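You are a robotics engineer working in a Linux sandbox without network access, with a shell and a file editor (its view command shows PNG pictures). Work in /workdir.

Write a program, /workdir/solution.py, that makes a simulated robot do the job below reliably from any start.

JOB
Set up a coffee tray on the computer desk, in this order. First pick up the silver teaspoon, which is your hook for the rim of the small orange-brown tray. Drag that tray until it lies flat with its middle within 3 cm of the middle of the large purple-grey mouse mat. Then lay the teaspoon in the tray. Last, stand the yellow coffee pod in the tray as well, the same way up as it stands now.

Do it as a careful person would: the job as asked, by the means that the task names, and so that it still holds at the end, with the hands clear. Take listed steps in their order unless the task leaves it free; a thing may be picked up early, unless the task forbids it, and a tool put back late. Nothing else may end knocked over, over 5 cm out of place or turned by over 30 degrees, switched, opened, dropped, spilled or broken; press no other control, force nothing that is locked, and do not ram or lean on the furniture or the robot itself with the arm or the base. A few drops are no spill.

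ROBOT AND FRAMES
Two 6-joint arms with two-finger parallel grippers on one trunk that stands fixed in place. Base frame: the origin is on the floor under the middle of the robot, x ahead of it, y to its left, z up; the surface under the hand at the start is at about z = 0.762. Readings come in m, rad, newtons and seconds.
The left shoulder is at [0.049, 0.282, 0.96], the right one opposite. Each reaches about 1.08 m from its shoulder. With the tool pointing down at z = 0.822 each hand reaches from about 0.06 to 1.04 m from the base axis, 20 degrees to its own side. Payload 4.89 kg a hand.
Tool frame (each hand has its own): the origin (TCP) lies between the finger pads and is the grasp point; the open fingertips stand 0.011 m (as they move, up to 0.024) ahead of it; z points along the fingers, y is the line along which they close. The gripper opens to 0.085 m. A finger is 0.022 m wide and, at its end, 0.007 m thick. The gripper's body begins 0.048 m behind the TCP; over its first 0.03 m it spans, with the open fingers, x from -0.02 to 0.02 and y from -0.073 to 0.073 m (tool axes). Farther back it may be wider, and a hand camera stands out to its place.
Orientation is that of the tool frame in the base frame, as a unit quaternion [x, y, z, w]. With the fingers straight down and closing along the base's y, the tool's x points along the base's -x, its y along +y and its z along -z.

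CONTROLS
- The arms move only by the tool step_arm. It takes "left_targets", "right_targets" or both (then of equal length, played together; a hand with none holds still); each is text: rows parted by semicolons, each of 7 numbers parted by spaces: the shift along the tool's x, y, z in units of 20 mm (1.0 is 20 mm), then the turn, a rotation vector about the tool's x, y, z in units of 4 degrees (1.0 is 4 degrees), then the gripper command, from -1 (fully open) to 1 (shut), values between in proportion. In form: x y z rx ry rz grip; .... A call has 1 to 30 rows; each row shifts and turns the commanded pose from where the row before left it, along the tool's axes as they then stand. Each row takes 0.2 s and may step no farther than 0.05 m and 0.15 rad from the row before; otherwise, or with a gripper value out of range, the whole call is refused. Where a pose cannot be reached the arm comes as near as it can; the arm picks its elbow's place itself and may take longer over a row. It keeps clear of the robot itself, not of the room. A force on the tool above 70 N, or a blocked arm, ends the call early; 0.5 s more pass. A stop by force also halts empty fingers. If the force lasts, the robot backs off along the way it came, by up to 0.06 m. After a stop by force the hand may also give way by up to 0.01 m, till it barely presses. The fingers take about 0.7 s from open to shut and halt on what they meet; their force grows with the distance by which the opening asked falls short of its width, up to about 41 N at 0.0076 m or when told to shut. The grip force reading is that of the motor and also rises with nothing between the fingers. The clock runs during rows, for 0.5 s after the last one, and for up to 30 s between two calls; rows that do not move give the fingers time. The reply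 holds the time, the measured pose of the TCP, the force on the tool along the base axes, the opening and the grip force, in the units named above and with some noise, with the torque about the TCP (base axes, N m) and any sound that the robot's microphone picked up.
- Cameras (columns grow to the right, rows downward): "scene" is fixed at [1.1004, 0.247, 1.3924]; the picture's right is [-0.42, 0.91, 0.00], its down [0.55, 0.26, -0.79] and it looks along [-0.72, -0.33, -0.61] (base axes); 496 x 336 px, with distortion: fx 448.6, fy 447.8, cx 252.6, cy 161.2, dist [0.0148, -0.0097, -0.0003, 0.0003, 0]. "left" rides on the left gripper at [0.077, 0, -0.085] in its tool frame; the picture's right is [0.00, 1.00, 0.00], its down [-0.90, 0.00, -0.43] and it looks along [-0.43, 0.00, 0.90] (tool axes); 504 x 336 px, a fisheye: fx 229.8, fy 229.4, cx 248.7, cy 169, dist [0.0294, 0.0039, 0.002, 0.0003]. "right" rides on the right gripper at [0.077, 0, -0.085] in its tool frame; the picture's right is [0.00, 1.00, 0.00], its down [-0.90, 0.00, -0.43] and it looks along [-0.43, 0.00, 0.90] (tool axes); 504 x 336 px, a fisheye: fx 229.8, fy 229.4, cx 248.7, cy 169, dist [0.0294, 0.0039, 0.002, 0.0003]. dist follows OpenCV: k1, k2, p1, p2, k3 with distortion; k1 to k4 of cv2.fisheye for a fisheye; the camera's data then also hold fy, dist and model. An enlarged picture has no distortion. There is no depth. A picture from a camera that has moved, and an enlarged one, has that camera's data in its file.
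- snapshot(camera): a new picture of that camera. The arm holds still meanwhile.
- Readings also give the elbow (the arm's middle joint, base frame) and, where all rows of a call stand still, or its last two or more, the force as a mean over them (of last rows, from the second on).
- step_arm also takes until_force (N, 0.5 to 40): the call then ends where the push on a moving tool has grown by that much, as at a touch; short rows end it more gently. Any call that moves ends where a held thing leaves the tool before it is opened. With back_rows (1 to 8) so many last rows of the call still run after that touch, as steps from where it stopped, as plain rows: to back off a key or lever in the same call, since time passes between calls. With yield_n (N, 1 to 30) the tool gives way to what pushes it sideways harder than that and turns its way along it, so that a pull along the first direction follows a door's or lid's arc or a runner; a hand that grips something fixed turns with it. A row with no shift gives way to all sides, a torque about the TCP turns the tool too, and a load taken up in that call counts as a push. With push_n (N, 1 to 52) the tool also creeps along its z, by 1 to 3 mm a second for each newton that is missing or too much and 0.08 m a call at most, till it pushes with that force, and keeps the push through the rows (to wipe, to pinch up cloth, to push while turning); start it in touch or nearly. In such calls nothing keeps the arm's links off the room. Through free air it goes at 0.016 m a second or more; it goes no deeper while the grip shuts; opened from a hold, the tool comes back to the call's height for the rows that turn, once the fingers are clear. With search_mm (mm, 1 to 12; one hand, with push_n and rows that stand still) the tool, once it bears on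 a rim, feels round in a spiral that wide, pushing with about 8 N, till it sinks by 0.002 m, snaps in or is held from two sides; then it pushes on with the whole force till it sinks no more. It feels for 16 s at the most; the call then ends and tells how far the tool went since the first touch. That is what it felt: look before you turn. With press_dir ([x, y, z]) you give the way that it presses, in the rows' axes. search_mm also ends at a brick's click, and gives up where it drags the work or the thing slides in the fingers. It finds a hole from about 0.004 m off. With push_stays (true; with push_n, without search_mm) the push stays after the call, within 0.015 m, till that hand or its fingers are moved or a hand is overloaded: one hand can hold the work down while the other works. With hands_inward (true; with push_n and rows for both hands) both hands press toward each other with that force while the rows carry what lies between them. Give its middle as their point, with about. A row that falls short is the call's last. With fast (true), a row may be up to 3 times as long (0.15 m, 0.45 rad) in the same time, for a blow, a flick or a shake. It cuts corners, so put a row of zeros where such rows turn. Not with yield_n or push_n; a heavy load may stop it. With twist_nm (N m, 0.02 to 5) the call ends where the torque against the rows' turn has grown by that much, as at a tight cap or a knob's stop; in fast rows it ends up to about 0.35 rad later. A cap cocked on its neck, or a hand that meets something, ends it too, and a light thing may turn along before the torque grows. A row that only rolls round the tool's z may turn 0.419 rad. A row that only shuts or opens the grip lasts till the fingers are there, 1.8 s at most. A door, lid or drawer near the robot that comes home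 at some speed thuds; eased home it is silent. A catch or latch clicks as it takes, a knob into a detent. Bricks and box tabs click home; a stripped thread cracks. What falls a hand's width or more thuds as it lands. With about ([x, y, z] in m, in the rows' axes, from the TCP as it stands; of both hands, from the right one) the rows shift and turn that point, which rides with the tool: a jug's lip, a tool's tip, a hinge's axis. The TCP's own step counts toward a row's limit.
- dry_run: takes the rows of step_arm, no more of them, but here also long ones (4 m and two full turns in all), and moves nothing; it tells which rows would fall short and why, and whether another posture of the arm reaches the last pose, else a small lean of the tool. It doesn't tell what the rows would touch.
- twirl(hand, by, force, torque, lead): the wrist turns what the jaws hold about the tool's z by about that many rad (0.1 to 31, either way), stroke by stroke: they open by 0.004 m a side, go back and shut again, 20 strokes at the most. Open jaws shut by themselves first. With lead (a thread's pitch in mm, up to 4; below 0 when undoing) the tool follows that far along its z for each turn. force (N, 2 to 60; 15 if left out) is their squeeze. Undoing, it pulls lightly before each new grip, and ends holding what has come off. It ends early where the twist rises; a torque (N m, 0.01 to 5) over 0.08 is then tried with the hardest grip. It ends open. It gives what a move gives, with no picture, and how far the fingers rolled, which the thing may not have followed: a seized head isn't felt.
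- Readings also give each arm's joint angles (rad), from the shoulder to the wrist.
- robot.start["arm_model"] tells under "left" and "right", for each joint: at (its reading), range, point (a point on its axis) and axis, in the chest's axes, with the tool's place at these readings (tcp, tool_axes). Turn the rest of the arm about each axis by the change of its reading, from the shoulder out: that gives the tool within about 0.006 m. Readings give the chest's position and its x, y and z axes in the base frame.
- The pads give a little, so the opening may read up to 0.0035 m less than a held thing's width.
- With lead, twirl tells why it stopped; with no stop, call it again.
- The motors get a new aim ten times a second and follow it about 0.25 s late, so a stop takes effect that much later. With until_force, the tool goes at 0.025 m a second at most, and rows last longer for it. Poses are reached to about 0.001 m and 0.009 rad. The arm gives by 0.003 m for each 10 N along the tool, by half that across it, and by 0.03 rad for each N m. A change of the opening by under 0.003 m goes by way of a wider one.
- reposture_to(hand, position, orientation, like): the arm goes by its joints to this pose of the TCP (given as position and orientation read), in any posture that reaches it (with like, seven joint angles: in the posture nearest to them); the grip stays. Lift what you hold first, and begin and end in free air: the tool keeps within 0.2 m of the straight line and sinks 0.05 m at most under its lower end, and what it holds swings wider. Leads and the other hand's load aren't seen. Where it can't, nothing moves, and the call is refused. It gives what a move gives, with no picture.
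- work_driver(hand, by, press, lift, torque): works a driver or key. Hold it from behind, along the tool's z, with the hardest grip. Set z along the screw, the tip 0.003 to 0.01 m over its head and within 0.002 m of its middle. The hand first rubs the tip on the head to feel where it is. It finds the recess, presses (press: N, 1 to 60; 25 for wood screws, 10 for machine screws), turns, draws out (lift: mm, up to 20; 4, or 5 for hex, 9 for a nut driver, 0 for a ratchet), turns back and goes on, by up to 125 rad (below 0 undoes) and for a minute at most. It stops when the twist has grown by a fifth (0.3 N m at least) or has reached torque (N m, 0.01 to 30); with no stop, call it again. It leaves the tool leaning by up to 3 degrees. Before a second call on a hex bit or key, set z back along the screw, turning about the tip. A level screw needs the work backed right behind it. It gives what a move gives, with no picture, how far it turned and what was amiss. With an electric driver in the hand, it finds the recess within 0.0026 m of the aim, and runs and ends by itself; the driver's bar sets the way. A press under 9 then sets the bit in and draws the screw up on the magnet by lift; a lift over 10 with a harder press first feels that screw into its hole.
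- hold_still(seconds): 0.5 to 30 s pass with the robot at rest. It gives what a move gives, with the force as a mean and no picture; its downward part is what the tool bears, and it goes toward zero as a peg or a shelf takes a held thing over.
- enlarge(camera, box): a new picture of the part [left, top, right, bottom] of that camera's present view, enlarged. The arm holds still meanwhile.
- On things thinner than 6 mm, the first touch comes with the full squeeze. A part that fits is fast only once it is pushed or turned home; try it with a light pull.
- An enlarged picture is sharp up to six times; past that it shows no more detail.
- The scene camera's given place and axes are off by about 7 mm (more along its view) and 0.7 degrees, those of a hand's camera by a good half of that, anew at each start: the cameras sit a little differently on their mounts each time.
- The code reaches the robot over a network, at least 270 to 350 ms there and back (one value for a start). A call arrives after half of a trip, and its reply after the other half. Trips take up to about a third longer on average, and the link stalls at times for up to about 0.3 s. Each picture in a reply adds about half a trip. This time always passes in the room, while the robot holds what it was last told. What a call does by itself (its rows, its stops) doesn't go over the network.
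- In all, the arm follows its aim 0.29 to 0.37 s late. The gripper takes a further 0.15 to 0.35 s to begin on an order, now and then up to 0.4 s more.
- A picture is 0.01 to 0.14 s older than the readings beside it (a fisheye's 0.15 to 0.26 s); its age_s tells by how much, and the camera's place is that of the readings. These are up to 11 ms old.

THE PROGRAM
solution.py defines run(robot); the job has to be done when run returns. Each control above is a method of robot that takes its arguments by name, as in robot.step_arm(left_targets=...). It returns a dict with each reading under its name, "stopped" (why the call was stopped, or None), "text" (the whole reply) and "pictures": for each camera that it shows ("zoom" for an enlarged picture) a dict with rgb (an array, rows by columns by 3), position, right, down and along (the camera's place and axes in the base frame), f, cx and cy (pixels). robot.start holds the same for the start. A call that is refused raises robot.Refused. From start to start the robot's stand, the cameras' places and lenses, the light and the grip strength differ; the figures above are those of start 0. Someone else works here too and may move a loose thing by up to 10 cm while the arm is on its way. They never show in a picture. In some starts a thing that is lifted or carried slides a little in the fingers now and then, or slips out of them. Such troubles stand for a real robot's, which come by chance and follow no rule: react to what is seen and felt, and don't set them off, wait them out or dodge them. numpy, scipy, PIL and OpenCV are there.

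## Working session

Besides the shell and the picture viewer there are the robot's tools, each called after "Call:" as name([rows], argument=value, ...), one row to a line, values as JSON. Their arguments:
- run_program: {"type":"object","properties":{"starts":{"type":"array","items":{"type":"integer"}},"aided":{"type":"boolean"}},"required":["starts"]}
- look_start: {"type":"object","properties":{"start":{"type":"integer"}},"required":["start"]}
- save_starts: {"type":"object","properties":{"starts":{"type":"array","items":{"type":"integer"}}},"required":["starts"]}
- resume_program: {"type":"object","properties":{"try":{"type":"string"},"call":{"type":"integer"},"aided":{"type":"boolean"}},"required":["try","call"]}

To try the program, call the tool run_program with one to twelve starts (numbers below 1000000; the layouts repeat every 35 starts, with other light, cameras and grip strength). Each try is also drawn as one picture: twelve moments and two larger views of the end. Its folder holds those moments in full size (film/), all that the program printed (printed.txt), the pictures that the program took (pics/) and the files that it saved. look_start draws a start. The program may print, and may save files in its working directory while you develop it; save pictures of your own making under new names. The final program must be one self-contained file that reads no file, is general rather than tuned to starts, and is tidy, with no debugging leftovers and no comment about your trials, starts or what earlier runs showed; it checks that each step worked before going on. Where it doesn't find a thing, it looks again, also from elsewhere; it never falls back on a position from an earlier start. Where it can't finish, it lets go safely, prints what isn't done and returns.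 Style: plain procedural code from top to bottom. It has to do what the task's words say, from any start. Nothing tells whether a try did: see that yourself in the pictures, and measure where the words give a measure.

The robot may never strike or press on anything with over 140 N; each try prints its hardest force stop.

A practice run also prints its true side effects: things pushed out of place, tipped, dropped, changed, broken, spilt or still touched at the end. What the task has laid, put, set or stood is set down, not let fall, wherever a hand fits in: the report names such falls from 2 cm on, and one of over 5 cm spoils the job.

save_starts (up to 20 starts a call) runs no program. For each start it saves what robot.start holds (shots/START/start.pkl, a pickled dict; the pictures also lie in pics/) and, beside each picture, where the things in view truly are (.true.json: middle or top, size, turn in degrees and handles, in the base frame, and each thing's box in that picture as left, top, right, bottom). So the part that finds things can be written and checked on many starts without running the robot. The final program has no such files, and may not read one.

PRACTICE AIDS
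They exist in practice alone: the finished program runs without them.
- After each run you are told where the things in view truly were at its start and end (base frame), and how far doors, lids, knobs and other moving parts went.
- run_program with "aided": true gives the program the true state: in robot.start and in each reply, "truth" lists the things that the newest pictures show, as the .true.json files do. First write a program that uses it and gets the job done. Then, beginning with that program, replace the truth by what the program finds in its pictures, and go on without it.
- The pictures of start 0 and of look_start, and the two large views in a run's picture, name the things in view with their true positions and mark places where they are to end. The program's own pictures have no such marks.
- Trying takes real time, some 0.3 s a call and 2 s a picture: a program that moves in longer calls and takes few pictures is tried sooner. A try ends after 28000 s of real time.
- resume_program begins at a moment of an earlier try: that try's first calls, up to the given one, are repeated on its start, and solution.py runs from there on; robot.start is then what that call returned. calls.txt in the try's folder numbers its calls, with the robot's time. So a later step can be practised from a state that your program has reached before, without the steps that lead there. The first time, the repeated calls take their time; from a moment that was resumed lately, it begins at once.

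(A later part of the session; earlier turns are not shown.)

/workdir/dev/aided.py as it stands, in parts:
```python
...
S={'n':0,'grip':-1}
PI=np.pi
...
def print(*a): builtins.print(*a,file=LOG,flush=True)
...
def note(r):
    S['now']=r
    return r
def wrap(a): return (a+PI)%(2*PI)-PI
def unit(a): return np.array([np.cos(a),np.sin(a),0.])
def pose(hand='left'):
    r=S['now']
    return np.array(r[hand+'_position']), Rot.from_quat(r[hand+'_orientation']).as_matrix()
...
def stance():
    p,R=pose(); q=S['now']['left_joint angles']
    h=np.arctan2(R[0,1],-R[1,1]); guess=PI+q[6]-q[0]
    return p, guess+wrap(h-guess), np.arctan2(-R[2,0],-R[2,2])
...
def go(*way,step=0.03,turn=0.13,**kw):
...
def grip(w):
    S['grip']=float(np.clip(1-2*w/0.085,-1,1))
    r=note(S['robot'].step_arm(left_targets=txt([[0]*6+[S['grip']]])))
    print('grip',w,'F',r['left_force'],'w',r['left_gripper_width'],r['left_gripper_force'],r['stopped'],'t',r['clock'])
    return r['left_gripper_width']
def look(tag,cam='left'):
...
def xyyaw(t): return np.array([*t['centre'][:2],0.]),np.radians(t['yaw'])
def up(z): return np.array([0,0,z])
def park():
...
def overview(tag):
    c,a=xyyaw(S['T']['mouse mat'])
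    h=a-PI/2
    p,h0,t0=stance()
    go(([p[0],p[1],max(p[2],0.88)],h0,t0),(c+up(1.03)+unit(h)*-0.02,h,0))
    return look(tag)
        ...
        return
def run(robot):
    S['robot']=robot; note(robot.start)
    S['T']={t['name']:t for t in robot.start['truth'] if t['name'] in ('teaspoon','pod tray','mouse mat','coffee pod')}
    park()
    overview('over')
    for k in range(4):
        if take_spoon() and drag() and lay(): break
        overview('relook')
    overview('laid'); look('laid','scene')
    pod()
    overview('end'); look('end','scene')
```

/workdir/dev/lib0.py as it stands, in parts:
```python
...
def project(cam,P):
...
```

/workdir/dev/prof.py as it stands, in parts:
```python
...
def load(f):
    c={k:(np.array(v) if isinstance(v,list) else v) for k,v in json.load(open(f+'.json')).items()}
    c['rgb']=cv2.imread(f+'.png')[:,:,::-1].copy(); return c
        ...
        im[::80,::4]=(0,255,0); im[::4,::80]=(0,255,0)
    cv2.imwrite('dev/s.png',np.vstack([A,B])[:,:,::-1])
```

```bash
cd /workdir; for s in 0 4; do echo == $s; grep -E "TRUE.*(over|at)|in hand|pull|lost|stopped|short" runs/007_start$s/log.txt | grep -v "TRUE hand" | cut -c1-110 | head -12; done; echo == 5; cut -c1-135 runs/007_start5/log.txt | sed -n 1,46p
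```

```text
== 0
go [ 0.4162 -0.1186  0.788 ] h 309 t -0 err [ 0.8 -0.2  5. ] F [-1.0, 0.7, -0.1] w 0.0339 0.1 t 17.8 ["stopped
   in hand: centre [21.  -2.8 14.3] tip [ 19.8  -2.7 -55.7] pitch -91.0 yaw 176.6 w 0.0029
   TRUE overspoon teaspoon [0.44, -0.126, 0.772] -49.0 13 [0.762, 0.783]
go [ 0.4254 -0.1097  0.7883] h 309 t 0 err [-0.2 -0.3  8.3] F [0.2, 0.1, 0.8] w 0.0338 0.1 t 51.3 ["stopped in
   in hand: centre [22.1  0.1 18.1] tip [92.1  1.7 17.8] pitch -0.3 yaw 1.3 w 0.0083
   in hand: centre [22.1  0.1 18.1] tip [92.1  1.7 17.8] pitch -0.3 yaw 1.3 w 0.0083
pull 3 dist 0.110 off 0 tilt 36
   in hand: centre [22.4  0.  18.3] tip [92.3  1.8 21.4] pitch 2.6 yaw 1.5 w 0.0083
   in hand: centre [21.8  0.6 19.3] tip [91.5  2.7 25.4] pitch 5.0 yaw 1.8 w 0.0083
   in hand: centre [22.1  0.5 19.8] tip [91.8  3.  25.9] pitch 5.0 yaw 2.1 w 0.0083
   in hand: centre [22.1  0.5 19.8] tip [91.8  3.  25.9] pitch 5.0 yaw 2.1 w 0.0083
pull 2 dist 0.052 off 0 tilt 36
== 4
go [0.3286 0.2102 0.7882] h -0 t -0 err [0.6 0.2 5.2] F [0.7, 1.1, 1.4] w 0.0345 0.0 t 18.9 ["stopped in row 1
   in hand: centre [18.7  0.  50.9] tip [88.7  0.  50.6] pitch -0.2 yaw -0.0 w 0.0
go [0.3252 0.21   0.7881] h 0 t -0 err [0.2 0.  5.1] F [0.7, 0.2, 1.0] w 0.0341 0.0 t 31.0 ["stopped in row 10
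   in hand: centre [22.8 -0.5 17.9] tip [92.8 -0.5 17.9] pitch 0.0 yaw 0.0 w 0.008
   in hand: centre [22.8 -0.5 17.9] tip [92.8 -0.5 17.9] pitch 0.0 yaw 0.0 w 0.008
pull 3 dist 0.110 off 0 tilt 28
   in hand: centre [22.6  0.  19.6] tip [92.5  0.9 23.1] pitch 2.9 yaw 0.7 w 0.008
   in hand: centre [22.6  0.  19.6] tip [92.5  0.9 23.1] pitch 2.9 yaw 0.7 w 0.008
pull 3 dist 0.110 off 0 tilt 28
   in hand: centre [22.4  0.2 18.8] tip [92.3  1.2 22.7] pitch 3.2 yaw 0.9 w 0.008
   in hand: centre [21.9  0.4 19.3] tip [91.8  0.6 23.8] pitch 3.7 yaw 0.1 w 0.008
   in hand: centre [21.9 -0.2 19.5] tip [91.7 -0.  24.1] pitch 3.8 yaw 0.1 w 0.008
== 5
park [0.3472, -0.5085, 1.1219] [ 0.34660095 -0.50865606  1.12      ] None
go [ 0.6085 -0.0058  1.0278] h 136 t -0 err [ 1.1  1.1 -2.2] F [0.0, 0.5, 1.2] w 0.0853 0.0 t 5.6 
go [ 0.414  -0.0495  0.8612] h 313 t -0 err [-1.4 -1.1  1.2] F [1.1, 1.2, -0.5] w 0.0343 0.1 t 11.8 
go [ 0.4167 -0.048   0.7963] h 313 t -0 err [ 1.3  0.4 -1.7] F [0.4, -0.5, -0.7] w 0.0343 0.0 t 13.8 
   TRUE atspoon teaspoon [0.462, -0.016, 0.772] -18.0 5 [0.764, 0.78]
go [ 0.4158 -0.0481  0.8615] h 313 t 0 err [0.4 0.3 1.5] F [-0.4, -0.1, -0.8] w 0.0343 0.0 t 15.9 
go [ 0.4404 -0.0094  0.8617] h -18 t -0 err [-0.7 -0.2  1.7] F [0.3, -0.2, -0.1] w 0.0343 0.0 t 26.7 
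go [ 0.4422 -0.0082  0.7964] h -18 t 0 err [ 1.1  1.  -0.6] F [-0.3, 0.1, -0.2] w 0.0343 0.1 t 28.7 
go [ 0.4396 -0.0098  0.7882] h -18 t -0 err [-1.5 -0.6  6.2] F [0.6, 0.1, -0.2] w 0.0343 0.0 t 31.7 ["stopped in row 8 (left hand): the
go [ 0.4402 -0.0099  0.7902] h -18 t 0 err [ 0.6 -0.1  0. ] F [0.5, 0.3, 0.4] w 0.0343 0.0 t 32.8 
grip 0 F [-0.4, 0.4, 0.0] w 0.008 27.9 None t 34.6
go [ 0.4397 -0.0098  0.8234] h -18 t 0 err [0.1 0.  0.2] F [0.2, 0.3, 0.0] w 0.008 28.6 t 35.9 
   TRUE hand teaspoon [0.461, -0.017, 0.806] -19.0 7 [0.796, 0.815]
   in hand: centre [22.6  0.2 17.3] tip [92.4  1.2 13.4] pitch -3.2 yaw 0.8 w 0.008
   in hand: centre [22.6  0.2 17.3] tip [92.4  1.2 13.4] pitch -3.2 yaw 0.8 w 0.008
pull 3 dist 0.110 off 0 tilt 36
go [ 0.648  -0.126   0.8726] h 135 t 39 err [-0.5  0.2  0.8] F [-0.8, -0.3, -0.1] w 0.008 27.4 t 42.0 
   TRUE hand teaspoon [0.644, -0.121, 0.844] 132.0 42 [0.792, 0.897]
   in hand: centre [23.1  0.6 18. ] tip [93.   3.2 21.2] pitch 2.6 yaw 2.2 w 0.008
   in hand: centre [23.1  0.6 18. ] tip [93.   3.2 21.2] pitch 2.6 yaw 2.2 w 0.008
pull 3 dist 0.110 off 0 tilt 36
go [ 0.6485 -0.1299  0.8714] h 135 t 33 err [-0.6 -0.3 -0.5] F [0.6, 0.2, -0.1] w 0.008 28.2 t 43.9 
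   TRUE hand teaspoon [0.643, -0.123, 0.845] 133.0 36 [0.797, 0.892]
   in hand: centre [21.8  0.9 17.3] tip [91.7  2.9 20.6] pitch 2.8 yaw 1.6 w 0.008
go [ 0.6494 -0.1285  0.8429] h 135 t 33 err [0.3 1.1 1. ] F [0.7, -0.3, -0.1] w 0.008 27.8 t 46.4 
   TRUE hooked teaspoon [0.643, -0.122, 0.816] 133.0 36 [0.768, 0.863]
go [ 0.5585 -0.0372  0.8402] h 135 t 33 err [ 2.3 -0.4 -1.7] F [-0.6, -1.3, 0.4] w 0.008 28.3 t 52.2 
   TRUE hand teaspoon [0.552, -0.03, 0.814] 132.0 36 [0.768, 0.86]
   TRUE hand pod tray [0.555, -0.029, 0.772] -135.0 0 [0.765, 0.78]
   in hand: centre [22.5  0.7 16.5] tip [92.4  4.  19.6] pitch 2.5 yaw 2.7 w 0.008
go [ 0.5623 -0.0412  0.8709] h 135 t 34 err [ 0.4  1.2 -1. ] F [-0.2, -0.5, 0.0] w 0.008 27.9 t 55.2 
   TRUE hand teaspoon [0.556, -0.034, 0.845] 132.0 36 [0.798, 0.892]
   in hand: centre [22.3  0.6 16.3] tip [92.2  3.5 19.2] pitch 2.4 yaw 2.4 w 0.008
   in hand: centre [22.3  0.6 16.3] tip [92.2  3.5 19.2] pitch 2.4 yaw 2.4 w 0.008
pull 2 dist 0.052 off 0 tilt 36
go [ 0.5583 -0.0213  0.8707] h 45 t 34 err [-0.5 -1.1  0.7] F [-0.3, 0.0, -0.4] w 0.008 27.6 t 59.6 
   TRUE hand teaspoon [0.565, -0.015, 0.845] 42.0 36 [0.798, 0.891]
   in hand: centre [22.   0.3 16.2] tip [91.9  2.9 18.9] pitch 2.2 yaw 2.2 w 0.008
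go [ 0.5587 -0.0193  0.8392] h 45 t 33 err [-0.1  0.9 -0.8] F [0.3, 0.0, 0.4] w 0.008 27.9 t 62.1 
   TRUE hooked teaspoon [0.566, -0.013, 0.813] 42.0 36 [0.767, 0.859]
go [0.6102 0.0306 0.84  ] h 45 t 33 err [-0.4 -1.  -0. ] F [-1.0, -1.2, 0.8] w 0.0026 22.9 t 66.2 
   TRUE hand teaspoon [0.618, 0.034, 0.812] 33.0 94 [0.761, 0.863]
   TRUE hand pod tray [0.591, 0.007, 0.772] -134.0 0 [0.765, 0.78]
   in hand: centre [22.   3.1 19. ] tip [56.5  1.9 80. ] pitch 60.5 yaw -1.9 w 0.0026
go [0.6035 0.0258 0.8692] h 45 t 34 err [-1.5 -0.1 -0.8] F [-0.4, 0.2, 0.3] w 0.0026 22.4 t 69.1 
   TRUE hand teaspoon [0.611, 0.029, 0.841] 33.0 94 [0.79, 0.893]
```

```bash
cd /workdir && echo == 3; grep -E "TRUE|grip|pull|leaves|left the" runs/007_start3/log.txt | cut -c1-100 | sed -n 1,40p
```

```text
== 3
grip 0 F [-0.1, 0.3, 0.9] w 0.0075 32.9 None t 19.7
   TRUE hand teaspoon [0.432, -0.132, 0.81] -42.0 90 [0.788, 0.833]
   TRUE overspoon teaspoon [0.441, -0.124, 0.772] -44.0 13 [0.762, 0.783]
grip 0 F [0.4, 0.2, 0.0] w 0.0079 33.0 None t 53.6
   TRUE hand teaspoon [0.439, -0.125, 0.806] -48.0 19 [0.794, 0.818]
pull 3 dist 0.110 off 0 tilt 36
   TRUE hand teaspoon [0.646, -0.19, 0.843] 138.0 28 [0.81, 0.875]
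pull 3 dist 0.110 off 0 tilt 36
   TRUE hand teaspoon [0.647, -0.189, 0.844] 138.0 34 [0.802, 0.885]
   TRUE hooked teaspoon [0.647, -0.189, 0.814] 138.0 34 [0.773, 0.855]
   TRUE hand teaspoon [0.554, -0.096, 0.814] 137.0 33 [0.773, 0.854]
   TRUE hand teaspoon [0.56, -0.102, 0.844] 138.0 34 [0.803, 0.885]
pull 3 dist 0.110 off 0 tilt 36
   TRUE hand teaspoon [0.647, -0.19, 0.844] 138.0 35 [0.801, 0.887]
   TRUE hooked teaspoon [0.645, -0.189, 0.815] 138.0 36 [0.772, 0.859]
   TRUE hand teaspoon [0.555, -0.097, 0.812] 138.0 36 [0.768, 0.855]
   TRUE hand teaspoon [0.559, -0.102, 0.844] 138.0 36 [0.801, 0.888]
pull 3 dist 0.110 off 0 tilt 36
   TRUE hand teaspoon [0.646, -0.19, 0.845] 138.0 36 [0.801, 0.888]
   TRUE hooked teaspoon [0.646, -0.19, 0.813] 138.0 36 [0.77, 0.857]
   TRUE hand teaspoon [0.554, -0.098, 0.812] 138.0 36 [0.769, 0.856]
   TRUE hand teaspoon [0.559, -0.103, 0.845] 139.0 36 [0.801, 0.888]
pull 3 dist 0.110 off 0 tilt 36
   TRUE hand teaspoon [0.647, -0.188, 0.845] 139.0 37 [0.801, 0.889]
   TRUE hooked teaspoon [0.648, -0.189, 0.813] 138.0 36 [0.77, 0.857]
   TRUE hand teaspoon [0.555, -0.097, 0.814] 138.0 36 [0.771, 0.857]
   TRUE hand teaspoon [0.56, -0.1, 0.844] 139.0 37 [0.801, 0.888]
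pull 3 dist 0.110 off 0 tilt 36
   TRUE hand teaspoon [0.647, -0.19, 0.843] 139.0 36 [0.801, 0.886]
   TRUE hooked teaspoon [0.648, -0.19, 0.815] 138.0 36 [0.772, 0.857]
   TRUE hand teaspoon [0.554, -0.095, 0.816] 139.0 36 [0.773, 0.858]
   TRUE hand teaspoon [0.559, -0.101, 0.844] 139.0 36 [0.802, 0.887]
   TRUE relook teaspoon [0.59, -0.064, 1.009] 139.0 25 [0.995, 1.023]
   TRUE overspoon teaspoon [0.597, -0.075, 0.78] 140.0 20 [0.758, 0.801]
grip 0 F [0.7, 0.3, -0.5] w 0.0077 32.6 None t 146.9
   TRUE hand teaspoon [0.598, -0.075, 0.813] 142.0 20 [0.79, 0.835]
pull 3 dist 0.111 off 0 tilt 36
   TRUE hand teaspoon [0.646, -0.191, 0.845] 138.0 31 [0.805, 0.885]
pull 3 dist 0.111 off 0 tilt 36
   TRUE hand teaspoon [0.647, -0.191, 0.844] 137.0 35 [0.799, 0.889]
```

```bash
cd /workdir && echo == 5; cut -c1-125 runs/007_start5/log.txt | sed -n 47,72p | grep -v "in hand"; for s in 0 3 4; do echo == $s; grep -A4 -m1 "^grip" runs/007_start$s/log.txt | cut -c1-200; done; cat > dev/dsheet.py <<'E'
import sys, cv2, numpy as np, pickle
cols=int(sys.argv[1]); fs=sys.argv[2:]
ims=[pickle.load(open(f,'rb'))['cam']['rgb'][:,:,::-1] for f in fs]
H=max(i.shape[0] for i in ims);W=max(i.shape[1] for i in ims)
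rows=-(-len(ims)//cols); S=np.zeros((rows*H,cols*W,3),np.uint8)
for k,(i,f) in enumerate(zip(ims,fs)):
    y,x=k//cols*H,k%cols*W; S[y:y+i.shape[0],x:x+i.shape[1]]=i
    cv2.putText(S,f[5:-4],(x+4,y+16),0,0.5,(0,255,0),1)
cv2.imwrite('dev/s.png',S)
E
python3 dev/dsheet.py 3 runs/007_start3/d0[2356789]*.pkl runs/007_start3/d1[01]*.pkl
```

```text
== 5
go [ 0.6081 -0.0071  1.0326] h 136 t 0 err [ 0.7 -0.2  2.6] F [0.3, 0.4, 0.5] w 0.0026 22.6 t 73.5 
   TRUE relook teaspoon [0.594, 0.01, 1.014] 126.0 87 [0.998, 1.03]
go [ 0.6073 -0.007   0.8574] h 126 t 0 err [ 0.4  0.8 -2.6] F [0.4, 0.4, 1.6] w 0.0338 0.1 t 76.0 ['heard: thud']
   TRUE overspoon teaspoon [0.631, 0.024, 0.777] 114.0 176 [0.766, 0.788]
go [0.6418 0.0046 0.8579] h 114 t -0 err [ 1.9  0.7 -2.1] F [0.3, 0.9, -0.4] w 0.0338 0.0 t 77.8 
go [0.6389 0.0051 0.7986] h 114 t -0 err [-1.   1.2 -0.4] F [0.2, -0.9, 0.2] w 0.0338 0.0 t 79.7 
go [0.6394 0.002  0.7921] h 114 t 0 err [-0.5 -1.9  8.1] F [0.5, -1.0, 0.7] w 0.0338 0.1 t 82.8 ["stopped in row 9 (left hand
go [0.6393 0.0028 0.7951] h 114 t 0 err [-0.1  0.8  1. ] F [0.1, 0.0, -0.3] w 0.0338 0.0 t 83.9 
grip 0 F [-0.3, -0.5, 0.2] w 0.0075 27.7 None t 85.6
go [0.6403 0.0009 0.8273] h 114 t -0 err [ 0.9 -1.1  0.2] F [0.1, 0.2, -0.4] w 0.0 16.7 t 86.9 
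   TRUE hand teaspoon [0.635, 0.018, 0.777] 114.0 176 [0.766, 0.788]
go [ 0.6431 -0.0033  0.8623] h 114 t 0 err [-0.8 -1.2  2.3] F [-1.0, -0.7, -0.3] w 0.0337 0.1 t 89.5 
go [ 0.6439 -0.0016  0.7956] h 114 t -0 err [-0.   0.5 -3.4] F [-0.5, 0.0, 0.1] w 0.0337 0.0 t 91.5 
go [ 0.6441 -0.0017  0.7921] h 114 t -0 err [0.2 0.4 8.1] F [0.8, 0.7, 0.9] w 0.0337 0.0 t 93.8 ["stopped in row 4 (left hand
go [ 0.644  -0.0017  0.7943] h 114 t -0 err [-0.1  0.   0.2] F [0.6, -0.3, -0.2] w 0.0337 0.2 t 94.9 
grip 0 F [-0.4, 0.3, 0.1] w 0.0077 28.2 None t 96.6
go [ 0.6448 -0.0025  0.8287] h 114 t 0 err [ 0.7 -0.8  1.6] F [0.4, 0.3, -0.3] w 0.0077 28.2 t 97.9 
   TRUE hand teaspoon [0.637, 0.016, 0.811] 114.0 176 [0.799, 0.822]
go [6.335e-01 7.000e-04 8.088e-01] h 85 t -74 err [12.9 -3.8 21.9] F [-0.4, -0.3, -0.4] w 0.0001 22.6 t 101.8 ['the left fore
   TRUE hand teaspoon [0.633, 0.036, 0.777] 101.0 176 [0.766, 0.788]
go [ 0.6066 -0.0057  1.0315] h 136 t -0 err [-0.8  1.2  1.5] F [3.1, 0.5, -0.4] w 0.0001 22.6 t 106.3 ['the left forearm lean
== 0
grip 0 F [0.0, -0.1, 1.3] w 0.0029 35.5 None t 20.7
go [ 0.4157 -0.1183  0.8233] h 309 t 0 err [-0.5  0.3  0.3] F [-0.3, 0.3, -0.1] w 0.0029 34.7 t 22.0 
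   TRUE hand teaspoon [0.431, -0.133, 0.809] -42.0 91 [0.788, 0.83]
   in hand: centre [21.  -2.8 14.3] tip [ 19.8  -2.7 -55.7] pitch -91.0 yaw 176.6 w 0.0029
go [ 0.4158 -0.1188  0.8605] h -38 t -0 err [ 0.1 -0.5  0.5] F [0.6, -0.2, 0.3] w 0.0338 0.0 t 34.5 
== 3
grip 0 F [-0.1, 0.3, 0.9] w 0.0075 32.9 None t 19.7
go [ 0.4157 -0.1167  0.823 ] h 309 t -0 err [ 0.2  1.4 -0.3] F [-0.2, -0.3, -0.2] w 0.0028 27.5 t 21.3 
   TRUE hand teaspoon [0.432, -0.132, 0.81] -42.0 90 [0.788, 0.833]
   in hand: centre [22.1 -3.2 13. ] tip [ 22.2  -3.1 -57. ] pitch -90.0 yaw 64.3 w 0.0028
go [ 0.4163 -0.1176  0.8611] h -38 t -0 err [ 0.6 -0.3  1.1] F [0.4, 0.1, 0.0] w 0.0341 0.0 t 33.6 
== 4
grip 0 F [0.8, -0.6, 0.2] w 0.008 25.7 None t 21.8
go [0.3285 0.2099 0.823 ] h -0 t 0 err [-0.1 -0.3 -0.2] F [0.0, -0.1, -0.3] w 0.0 21.2 t 23.2 
   TRUE hand teaspoon [0.347, 0.21, 0.772] 0.0 0 [0.765, 0.779]
   in hand: centre [18.7  0.  50.9] tip [88.7  0.  50.6] pitch -0.2 yaw -0.0 w 0.0
go [0.3246 0.2103 0.8601] h -0 t -0 err [-0.4  0.3  0.1] F [0.0, 0.2, 0.7] w 0.0341 0.1 t 25.7 
```

View /workdir/dev/s.png

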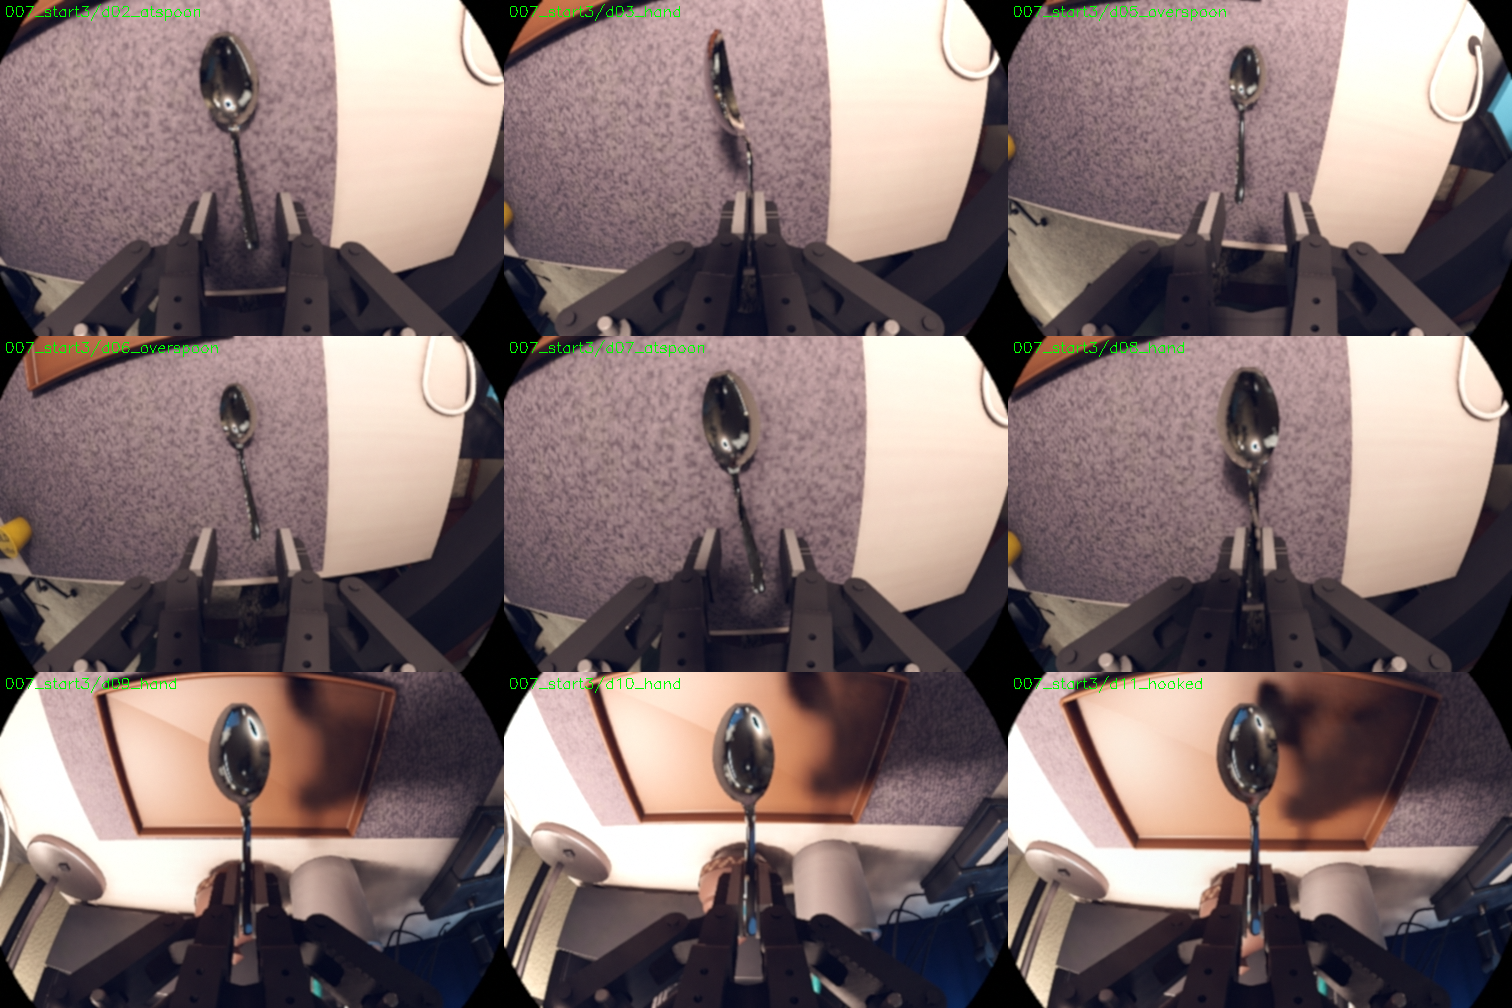

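```bash
cd /workdir && python3 - <<'E'
s=open('dev/aided.py').read()
s=s[:s.index('def run(robot)')]
s+='''
def tr(): 
    return [t for t in S['now']['truth'] if t['name']=='teaspoon'][0]
def state():
    t=tr(); ext=t['foot_top_z'][1]-t['foot_top_z'][0]; ti=np.radians(t['tilt'])
    f=np.linspace(0,PI/2,200); e=np.sin(ti)*(0.14*np.cos(f)+0.029*np.sin(f))+0.014*abs(np.cos(ti))
    f=f[40:][np.argmin(abs(e[40:]-ext))]
    p,R=pose(); c=R.T@(np.array(t['centre'])-p)*1000
    return 'w%.1f F%.0f ti%d ext%.0f c(%.0f,%.0f)'%(S['now']['left_gripper_width']*1000,S['now']['left_gripper_force'],t['tilt'],ext*1000,c[0],c[2])
def run(robot):
    S['robot']=robot; note(robot.start)
    S['T']={t['name']:t for t in robot.start['truth'] if t['name'] in ('teaspoon','pod tray','mouse mat','coffee pod')}
    park(); overview('over')
    S['grip']=1-2*0.03/0.085
    c,a=xyyaw(S['T']['teaspoon']); go((c+up(0.86),a,0)); look('x'); go((c+up(0.81),a,0)); look('x')
    for wc in (0.006,0.004,0.0):
      for s in (-0.032,-0.022,-0.012,-0.002,0.008):
        c,a=xyyaw(tr()); g=c+s*unit(a); out='wc %.3f s %.3f t0 %d |'%(wc,s,tr()['tilt'])
        go((g+up(0.80),a,0))
        go((g+up(0.785),a,0),step=0.0015,until_force=3)
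        p,h,t=stance(); go((p+up(0.0015),h,0)); out+=' mis %.0f '%np.degrees(wrap(h-a))
        grip(wc); out+=state()
        go((p+up(0.02),h,0)); out+=' | '+state()
        go((p+up(0.07),h,0.5),(p+up(0.07),h+0.5*np.sign(PI-h),0.5),(p+up(0.02),h,0)); note(robot.hold_still(seconds=15)); out+=' | '+state()
        go((p+up(0.003),h,0),step=0.005); grip(0.03); go((p+up(0.02),h,0))
        builtins.print(out)
'''
open('solution.py','w').write(s)
E
```

```text
(no output)
```

Call:
run_program(starts=[0], aided=true)

```text
start 0: the program ran to its end; ended at 504 s after 157 calls; force stops 0; side effects: none; picture: runs/008_start0/film.png
truly, at the start (base frame, m): teaspoon middle [0.431, -0.134, 0.772], turned -45.0 degrees; pod tray middle [0.633, -0.18, 0.772], turned -135.0 degrees; mouse mat middle [0.593, -0.064, 0.763], turned -134.0 degrees; coffee pod middle [0.633, 0.124, 0.784], turned -135.0 degrees; desk lamp cord middle [0.437, -0.396, 0.842]; decimal point key middle [0.748, 0.181, 0.787], slid to -0.0 (shut 0.0, open 0.004); number pad zero key middle [0.766, 0.203, 0.787], slid to -0.0 (shut 0.0, open 0.004); number pad enter key middle [0.75, 0.154, 0.787], slid to -0.0 (shut 0.0, open 0.004); number pad three key middle [0.762, 0.169, 0.787], slid to -0.0 (shut 0.0, open 0.004); number pad two key middle [0.774, 0.183, 0.787], slid to -0.0 (shut 0.0, open 0.004); right arrow key middle [0.788, 0.228, 0.787], slid to -0.0 (shut 0.0, open 0.004); number pad one key middle [0.787, 0.197, 0.787], slid to -0.0 (shut 0.0, open 0.004); number pad six key middle [0.776, 0.156, 0.787], slid to -0.0 (shut 0.0, open 0.004); down arrow key middle [0.801, 0.242, 0.787], slid to -0.0 (shut 0.0, open 0.004); number pad five key middle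 [0.789, 0.171, 0.787], slid to -0.0 (shut 0.0, open 0.004); number pad four key middle [0.801, 0.185, 0.787], slid to -0.0 (shut 0.0, open 0.004)
truly, at the end (base frame, m): teaspoon middle [0.437, -0.131, 0.772], turned -63.0 degrees; pod tray middle [0.633, -0.18, 0.772], turned -135.0 degrees; mouse mat middle [0.594, -0.064, 0.763], turned -134.0 degrees; coffee pod middle [0.633, 0.124, 0.784], turned -135.0 degrees; desk lamp cord middle [0.437, -0.396, 0.842]; desk lamp button middle [0.552, -0.424, 0.779], slid to -0.0 (shut 0.0, open 0.003); desk lamp middle [0.561, -0.39, 0.995], turned -135.0 degrees; trinket pot middle [0.732, -0.293, 0.791], turned -135.0 degrees; trinket pot lid middle [0.732, -0.293, 0.84], turned -135.0 degrees; corner studio speaker middle [0.467, -0.812, 1.197], turned -177.0 degrees; ballpoint pen middle [0.772, -0.21, 0.838], turned -135.0 degrees; ballpoint pen middle [0.779, -0.239, 0.838], turned -135.0 degrees; ballpoint pen middle [0.793, -0.189, 0.838], turned -135.0 degrees; pen cup middle [0.8, -0.218, 0.812], turned -135.0 degrees; ballpoint pen middle [0.8, -0.218, 0.838], turned -135.0 degrees; ballpoint pen middle [0.808, -0.246, 0.838], turned -135.0 degrees
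truly, parts that move: decimal point key slides from 0 (shut) to 4 (open) mm: -0 at the start, -0 to -0 on the way, -0 at the end; number pad zero key slides from 0 (shut) to 4 (open) mm: -0 at the start, -0 to -0 on the way, -0 at the end; number pad enter key slides from 0 (shut) to 4 (open) mm: -0 at the start, -0 to -0 on the way, -0 at the end; number pad three key slides from 0 (shut) to 4 (open) mm: -0 at the start, -0 to -0 on the way, -0 at the end; number pad two key slides from 0 (shut) to 4 (open) mm: -0 at the start, -0 to -0 on the way, -0 at the end; right arrow key slides from 0 (shut) to 4 (open) mm: -0 at the start, -0 to -0 on the way, -0 at the end; number pad one key slides from 0 (shut) to 4 (open) mm: -0 at the start, -0 to -0 on the way, -0 at the end; number pad six key slides from 0 (shut) to 4 (open) mm: -0 at the start, -0 to -0 on the way, -0 at the end
wc 0.006 s -0.032 t0 0 | mis -6 w8.6 F6 ti21 ext25 c(32,18) | w8.0 F6 ti23 ext25 c(32,18) | w8.0 F6 ti24 ext25 c(33,18)
wc 0.006 s -0.022 t0 13 | mis -5 w7.7 F7 ti16 ext22 c(22,18) | w7.7 F7 ti16 ext24 c(22,17) | w7.7 F7 ti16 ext24 c(22,17)
wc 0.006 s -0.012 t0 18 | mis -3 w7.3 F2 ti18 ext24 c(11,18) | w7.3 F3 ti18 ext24 c(11,18) | w7.3 F3 ti19 ext29 c(12,18)
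wc 0.006 s -0.002 t0 18 | mis -2 w6.9 F3 ti14 ext22 c(2,19) | w6.9 F2 ti14 ext21 c(2,19) | w6.9 F3 ti15 ext24 c(2,18)
wc 0.006 s 0.008 t0 18 | mis -1 w5.7 F0 ti8 ext18 c(-8,18) | w5.7 F0 ti13 ext21 c(-8,37) | w5.7 F0 ti13 ext21 c(-6,37)
wc 0.004 s -0.032 t0 13 | mis -1 w8.5 F32 ti9 ext20 c(33,17) | w8.5 F32 ti9 ext20 c(32,17) | w8.5 F32 ti9 ext19 c(33,17)
wc 0.004 s -0.022 t0 13 | mis -0 w8.2 F34 ti6 ext19 c(21,18) | w8.2 F34 ti6 ext18 c(21,17) | w8.2 F34 ti6 ext18 c(22,17)
wc 0.004 s -0.012 t0 13 | mis 0 w7.1 F38 ti12 ext21 c(11,18) | w7.1 F37 ti12 ext22 c(11,17) | w7.1 F37 ti13 ext23 c(12,18)
wc 0.004 s -0.002 t0 13 | mis -0 w6.7 F8 ti13 ext21 c(2,18) | w6.7 F8 ti13 ext23 c(2,17) | w6.7 F8 ti13 ext22 c(2,17)
wc 0.004 s 0.008 t0 13 | mis 0 w6.1 F7 ti10 ext20 c(-8,18) | w6.1 F6 ti10 ext19 c(-8,17) | w6.1 F7 ti11 ext20 c(-8,18)
wc 0.000 s -0.032 t0 13 | mis -0 w8.3 F41 ti5 ext17 c(31,18) | w8.3 F41 ti4 ext17 c(31,17) | w8.3 F41 ti4 ext19 c(31,17)
wc 0.000 s -0.022 t0 13 | mis -0 w7.9 F41 ti1 ext15 c(22,19) | w7.9 F40 ti1 ext16 c(22,19) | w7.9 F41 ti1 ext15 c(22,18)
wc 0.000 s -0.012 t0 0 | mis -0 w7.3 F40 ti0 ext14 c(12,17) | w7.3 F40 ti0 ext15 c(11,17) | w7.3 F40 ti0 ext15 c(12,18)
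wc 0.000 s -0.002 t0 0 | mis -0 w6.9 F39 ti4 ext16 c(1,18) | w6.9 F40 ti4 ext16 c(1,17) | w6.9 F39 ti4 ext16 c(2,17)
wc 0.000 s 0.008 t0 0 | mis 0 w5.9 F39 ti2 ext16 c(-9,18) | w5.9 F38 ti3 ext17 c(-8,17) | w5.9 F38 ti2 ext17 c(-9,18)
```

```bash
cd /workdir && python3 - <<'E'
s=open('solution.py').read()
s=s[:s.index('def run(robot)')]
s+='''
def down(g,h):
    go((g+up(0.796),h,0)); go((g+up(0.7905),h,0),step=0.002)
    return stance()[0]
def run(robot):
    S['robot']=robot; note(robot.start)
    S['T']={t['name']:t for t in robot.start['truth'] if t['name'] in ('teaspoon','pod tray','mouse mat','coffee pod')}
    park(); overview('over')
    S['grip']=1-2*0.03/0.085
    c,a=xyyaw(S['T']['teaspoon']); go((c+up(0.86),a,0)); look('x'); go((c+up(0.81),a,0)); look('x')
    home=c.copy(); H=np.radians(-75)
    for s in (-0.012,-0.028):
      for two in (0,1):
        for off,mis in ((0.002,0),(-0.004,0),(0.006,0),(0,5),(0.003,-5),(0.003,5)):
            for k in range(3):
                if tr()['tilt']<3 and abs(wrap(xyyaw(tr())[1]-H))<0.2: break
                c,a=xyyaw(tr()); p=down(c-0.012*unit(a),a); grip(0.004 if k or abs(wrap(a-H))<0.3 else 0.005)
                go((p+up(0.01),a,0),(home+up(0.80),H,0)); go((home+up(0.791),H,0),step=0.003); grip(0.03)
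            c,a=xyyaw(tr()); g=c+s*unit(a)+off*unit(a+PI/2); h=a+np.radians(mis)
            out='s %.3f two %d t0 %d'%(s,two,tr()['tilt'])
            p=down(g,h); out+=' off %.1f mis %d | '%((p-c)@unit(a+PI/2)*1000,mis)
            if two:
                grip(0.007); out+='ti%d '%tr()['tilt']; grip(0.016); out+='ti%d | '%tr()['tilt']
            grip(0); out+=state()
            go((p+up(0.015),h,0)); out+=' | '+state()
            go((p+up(0.002 if S['now']['left_gripper_width']>0.004 else 0.008),h,0),step=0.005); grip(0.03)
            builtins.print(out)
            if tr()['tilt']>60: builtins.print('upside down')
'''
open('solution.py','w').write(s)
E
```

```text
(no output)
```

Call:
run_program(starts=[0], aided=true)

```text
start 0: the program ran to its end; ended at 803 s after 517 calls; force stops 0; side effects: none; picture: runs/009_start0/film.png
truly, at the start (base frame, m): teaspoon middle [0.431, -0.134, 0.772], turned -45.0 degrees; pod tray middle [0.633, -0.18, 0.772], turned -135.0 degrees; mouse mat middle [0.593, -0.064, 0.763], turned -134.0 degrees; coffee pod middle [0.633, 0.124, 0.784], turned -135.0 degrees; desk lamp cord middle [0.437, -0.396, 0.842]; decimal point key middle [0.748, 0.181, 0.787], slid to -0.0 (shut 0.0, open 0.004); number pad zero key middle [0.766, 0.203, 0.787], slid to -0.0 (shut 0.0, open 0.004); number pad enter key middle [0.75, 0.154, 0.787], slid to -0.0 (shut 0.0, open 0.004); number pad three key middle [0.762, 0.169, 0.787], slid to -0.0 (shut 0.0, open 0.004); number pad two key middle [0.774, 0.183, 0.787], slid to -0.0 (shut 0.0, open 0.004); right arrow key middle [0.788, 0.228, 0.787], slid to -0.0 (shut 0.0, open 0.004); number pad one key middle [0.787, 0.197, 0.787], slid to -0.0 (shut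 0.0, open 0.004); number pad six key middle [0.776, 0.156, 0.787], slid to -0.0 (shut 0.0, open 0.004); down arrow key middle [0.801, 0.242, 0.787], slid to -0.0 (shut 0.0, open 0.004); number pad five key middle [0.789, 0.171, 0.787], slid to -0.0 (shut 0.0, open 0.004); number pad four key middle [0.801, 0.185, 0.787], slid to -0.0 (shut 0.0, open 0.004)
truly, at the end (base frame, m): teaspoon middle [0.429, -0.144, 0.772], turned -92.0 degrees; pod tray middle [0.633, -0.18, 0.772], turned -135.0 degrees; mouse mat middle [0.593, -0.064, 0.763], turned -134.0 degrees; coffee pod middle [0.633, 0.124, 0.784], turned -135.0 degrees; desk lamp cord middle [0.437, -0.396, 0.842]; desk lamp button middle [0.552, -0.424, 0.779], slid to -0.0 (shut 0.0, open 0.003); corner studio speaker middle [0.467, -0.812, 1.197], turned -177.0 degrees; trinket pot middle [0.732, -0.293, 0.791], turned -135.0 degrees; trinket pot lid middle [0.732, -0.293, 0.84], turned -135.0 degrees; ballpoint pen middle [0.772, -0.21, 0.838], turned -135.0 degrees; desk lamp middle [0.561, -0.39, 0.995], turned -135.0 degrees; ballpoint pen middle [0.793, -0.189, 0.838], turned -135.0 degrees; ballpoint pen middle [0.779, -0.239, 0.838], turned -135.0 degrees; pen cup middle [0.8, -0.218, 0.812], turned -135.0 degrees; ballpoint pen middle [0.8, -0.218, 0.838], turned -135.0 degrees; ballpoint pen middle [0.822, -0.196, 0.838], turned -135.0 degrees
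truly, parts that move: decimal point key slides from 0 (shut) to 4 (open) mm: -0 at the start, -0 to -0 on the way, -0 at the end; number pad zero key slides from 0 (shut) to 4 (open) mm: -0 at the start, -0 to -0 on the way, -0 at the end; number pad enter key slides from 0 (shut) to 4 (open) mm: -0 at the start, -0 to -0 on the way, -0 at the end; number pad three key slides from 0 (shut) to 4 (open) mm: -0 at the start, -0 to -0 on the way, -0 at the end; number pad two key slides from 0 (shut) to 4 (open) mm: -0 at the start, -0 to -0 on the way, -0 at the end; right arrow key slides from 0 (shut) to 4 (open) mm: -0 at the start, -0 to -0 on the way, -0 at the end; number pad one key slides from 0 (shut) to 4 (open) mm: -0 at the start, -0 to -0 on the way, -0 at the end; number pad six key slides from 0 (shut) to 4 (open) mm: -0 at the start, -0 to -0 on the way, -0 at the end
s -0.012 two 0 t0 13 off 1.3 mis 0 | w7.0 F39 ti11 ext21 c(12,18) | w7.0 F40 ti11 ext21 c(11,17)
s -0.012 two 0 t0 13 off -4.5 mis 0 | w7.1 F40 ti5 ext16 c(12,19) | w7.1 F40 ti5 ext17 c(12,19)
s -0.012 two 0 t0 0 off 6.3 mis 0 | w7.2 F40 ti10 ext20 c(13,19) | w7.2 F40 ti10 ext20 c(13,19)
s -0.012 two 0 t0 13 off -0.7 mis 5 | w7.1 F40 ti17 ext23 c(12,18) | w7.1 F40 ti16 ext23 c(12,17)
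s -0.012 two 0 t0 18 off 2.7 mis -5 | w7.2 F40 ti13 ext22 c(11,18) | w7.2 F40 ti13 ext22 c(12,19)
s -0.012 two 0 t0 18 off 3.8 mis 5 | w7.2 F40 ti14 ext22 c(13,18) | w7.2 F40 ti14 ext20 c(13,18)
s -0.012 two 1 t0 13 off 2.0 mis 0 | ti13 ti13 | w7.3 F40 ti13 ext21 c(12,19) | w7.3 F40 ti13 ext23 c(12,18)
s -0.012 two 1 t0 13 off -4.0 mis 0 | ti18 ti18 | w7.3 F40 ti16 ext22 c(11,19) | w7.3 F40 ti16 ext23 c(12,18)
s -0.012 two 1 t0 5 off 6.8 mis 0 | ti13 ti13 | w7.3 F40 ti12 ext21 c(12,18) | w7.3 F40 ti13 ext21 c(11,18)
s -0.012 two 1 t0 13 off 0.0 mis 5 | ti14 ti13 | w7.4 F40 ti13 ext22 c(12,18) | w7.4 F40 ti13 ext20 c(11,17)
s -0.012 two 1 t0 13 off 2.6 mis -5 | ti1 ti0 | w6.9 F40 ti1 ext15 c(11,19) | w6.9 F41 ti1 ext17 c(12,18)
s -0.012 two 1 t0 0 off 3.5 mis 5 | ti87 ti10 | w2.8 F35 ti86 ext41 c(13,16) | w2.8 F35 ti86 ext42 c(13,16)
s -0.028 two 0 t0 18 off 1.9 mis 0 | w7.6 F41 ti20 ext24 c(28,20) | w2.8 F35 ti91 ext44 c(28,21)
s -0.028 two 0 t0 18 off -4.2 mis 0 | w2.8 F35 ti92 ext41 c(27,16) | w2.8 F35 ti93 ext41 c(28,15)
s -0.028 two 0 t0 18 off 6.1 mis 0 | w8.4 F41 ti9 ext18 c(27,18) | w8.4 F40 ti9 ext19 c(27,18)
s -0.028 two 0 t0 0 off -0.6 mis 5 | w8.3 F41 ti3 ext16 c(28,18) | w8.3 F40 ti4 ext16 c(28,18)
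s -0.028 two 0 t0 13 off 3.2 mis -5 | w8.5 F41 ti1 ext15 c(29,19) | w8.5 F41 ti1 ext16 c(29,19)
s -0.028 two 0 t0 0 off 2.9 mis 5 | w3.0 F35 ti87 ext41 c(27,16) | w3.0 F35 ti87 ext40 c(28,15)
s -0.028 two 1 t0 0 off 1.6 mis 0 | ti11 ti18 | w8.5 F41 ti10 ext20 c(29,19) | w8.5 F40 ti10 ext20 c(29,18)
s -0.028 two 1 t0 5 off -3.9 mis 0 | ti2 ti5 | w8.4 F41 ti5 ext16 c(28,18) | w8.4 F40 ti6 ext18 c(28,18)
s -0.028 two 1 t0 0 off 6.1 mis 0 | ti7 ti13 | w8.5 F41 ti13 ext22 c(29,18) | w8.5 F41 ti13 ext21 c(29,18)
s -0.028 two 1 t0 13 off -0.0 mis 5 | ti15 ti13 | w8.2 F41 ti13 ext22 c(27,18) | w8.2 F41 ti13 ext22 c(27,18)
s -0.028 two 1 t0 13 off 3.2 mis -5 | ti1 ti0 | w8.4 F41 ti0 ext15 c(27,19) | w8.4 F40 ti0 ext15 c(27,19)
s -0.028 two 1 t0 0 off 4.2 mis 5 | ti48 ti5 | w2.6 F35 ti87 ext41 c(28,15) | w2.6 F34 ti87 ext41 c(28,15)
```

```bash
cd /workdir && cat > dev/data.py <<'E'
import pickle, json, glob, numpy as np
NAMES=('teaspoon','pod tray','mouse mat','coffee pod')
def shots():
    for i in sorted(int(d.split('/')[1]) for d in glob.glob('shots/*')):
        s=pickle.load(open(f'shots/{i}/start.pkl','rb')); T={}
        for c in ['scene','left','right']:
            for t in json.load(open(f'shots/{i}/pics/000_{c}.true.json'))['things']:
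                if t['name'] in NAMES: T[t['name']]=t
        yield i,s,T
def looks(pat='runs/00[67]*/d*.pkl'):
    for f in sorted(glob.glob(pat)):
        d=pickle.load(open(f,'rb')); d['file']=f; yield d
E
cat > dev/stats.py <<'E'
import sys; sys.path.insert(0,'dev')
from data import *; exec(open('dev/lib0.py').read())
def samp(cam,t,pts):
    a=np.radians(t['yaw']); R=np.array([[np.cos(a),-np.sin(a),0],[np.sin(a),np.cos(a),0],[0,0,1]])
    uv=project(cam,np.array(pts)@R.T+[*t['centre'][:2],0]); h,w=cam['rgb'].shape[:2]
    ok=(uv[:,0]>1)&(uv[:,0]<w-2)&(uv[:,1]>1)&(uv[:,1]<(190 if cam['model']=='fisheye' else h-2))
    return cam['rgb'][uv[ok,1].round().astype(int),uv[ok,0].round().astype(int)].astype(float)
rng=np.random.default_rng(0)
def box(x0,x1,y0,y1,z): return np.c_[rng.uniform(x0,x1,200),rng.uniform(y0,y1,200),np.full(200,z)]
for cn in ('scene','left','right'):
    out={}
    for i,s,T in shots():
        cam=s['pictures'][cn]
        for n,k,p in [('mat','mouse mat',box(-.1,.1,-.1,.02,.765)),('desk','mouse mat',box(.23,.26,-.15,.1,.762)),('deskL','mouse mat',box(-.245,-.23,-.15,.1,.762)),('tray','pod tray',box(-.07,.07,-.04,.04,.769)),('pod','coffee pod',box(-.014,.014,-.014,.014,.8)),('bowl','teaspoon',box(.04,.058,-.005,.005,.772))]:
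            v=samp(cam,T[k],p)
            if len(v)>50: out.setdefault(n,[]).append(np.median(v,0))
    for n,v in out.items():
        v=np.array(v)+3; f=np.c_[v[:,1],np.log(v[:,0]/v[:,1]),np.log(v[:,2]/v[:,1])]
        print(cn,n,len(v),'G',np.percentile(f[:,0],[0,50,100]).round(),'r/g',np.percentile(f[:,1],[0,10,50,90,100]).round(2),'b/g',np.percentile(f[:,2],[0,10,50,90,100]).round(2))
E
python3 dev/stats.py; python3 dev/dsheet.py 3 runs/007_start7/d*{_over,overspoon,laid,overpod,atpod,podup,podover}.pkl runs/007_start7/d{04,08,09,17}_*.pkl; ls runs/007_start7 | tr '\n' ' '
```

```text
scene mat 40 G [ 32.  92. 112.] r/g [0.13 0.16 0.19 0.24 0.3 ] b/g [0.04 0.06 0.09 0.13 0.33]
scene desk 40 G [ 37. 218. 248.] r/g [0.04 0.05 0.1  0.15 0.21] b/g [-0.11 -0.08 -0.05 -0.03  0.24]
scene deskL 40 G [ 39. 112. 140.] r/g [-0.08  0.11  0.15  0.2   0.25] b/g [-0.1  -0.06 -0.03  0.07  0.25]
scene tray 40 G [107. 138. 198.] r/g [0.15 0.18 0.34 0.44 0.53] b/g [-0.34 -0.28 -0.19 -0.1  -0.07]
scene pod 40 G [ 38.  92. 237.] r/g [0.06 0.2  0.26 0.32 0.37] b/g [-1.   -0.97 -0.81 -0.45  0.05]
scene bowl 40 G [ 25.  70. 152.] r/g [-0.07  0.1   0.17  0.22  0.27] b/g [-0.06  0.01  0.08  0.22  0.33]
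left mat 40 G [ 96. 126. 153.] r/g [0.12 0.14 0.18 0.21 0.25] b/g [0.01 0.03 0.06 0.09 0.12]
left desk 39 G [  3. 249. 258.] r/g [-0.01  0.    0.    0.04  0.1 ] b/g [-0.06 -0.05 -0.01  0.    0.  ]
left deskL 33 G [115. 146. 169.] r/g [0.09 0.11 0.15 0.18 0.2 ] b/g [-0.1  -0.08 -0.06 -0.03 -0.01]
left tray 38 G [144. 190. 239.] r/g [0.08 0.12 0.24 0.29 0.37] b/g [-0.23 -0.22 -0.13 -0.07 -0.05]
left pod 38 G [ 83. 118. 139.] r/g [0.2  0.23 0.26 0.31 0.33] b/g [-1.24 -1.19 -1.09 -0.97 -0.86]
left bowl 39 G [ 44.  94. 165.] r/g [-0.01  0.08  0.15  0.21  0.23] b/g [-0.12 -0.08 -0.01  0.07  0.2 ]
right mat 40 G [ 84. 124. 152.] r/g [0.12 0.15 0.19 0.22 0.25] b/g [0.   0.02 0.05 0.09 0.12]
right desk 40 G [202. 244. 258.] r/g [-0.06 -0.    0.02  0.09  0.12] b/g [-0.08 -0.06 -0.04 -0.    0.02]
right bowl 40 G [32. 50. 78.] r/g [0.1  0.12 0.16 0.19 0.27] b/g [-0.07 -0.02  0.04  0.14  0.2 ]
right deskL 10 G [  4. 136. 169.] r/g [0.14 0.15 0.16 0.25 0.69] b/g [-0.09 -0.08 -0.06 -0.    0.22]
right tray 19 G [ 91. 120. 154.] r/g [0.34 0.45 0.51 0.56 0.61] b/g [-0.44 -0.43 -0.4  -0.36 -0.3 ]
right pod 10 G [  3. 104. 137.] r/g [0.   0.23 0.3  0.41 1.18] b/g [-1.05 -1.   -0.92 -0.26  0.  ]
calls.txt d00_over.pkl d01_overspoon.pkl d02_atspoon.pkl d03_overspoon.pkl d04_atspoon.pkl d05_hand.pkl d06_hand.pkl d07_hooked.pkl d08_hand.pkl d09_pulled.pkl d10_hand.pkl d11_hand.pkl d12_hooked.pkl d13_hand.pkl d14_pulled.pkl d15_hand.pkl d16_hand.pkl d17_hand.pkl d18_released.pkl d19_laid.pkl d20_laid.pkl d21_overpod.pkl d22_atpod.pkl d23_podup.pkl d24_podover.pkl d25_poddown.pkl d26_end.pkl d27_end.pkl film film.png log.txt pics printed.txt solution.py 
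```

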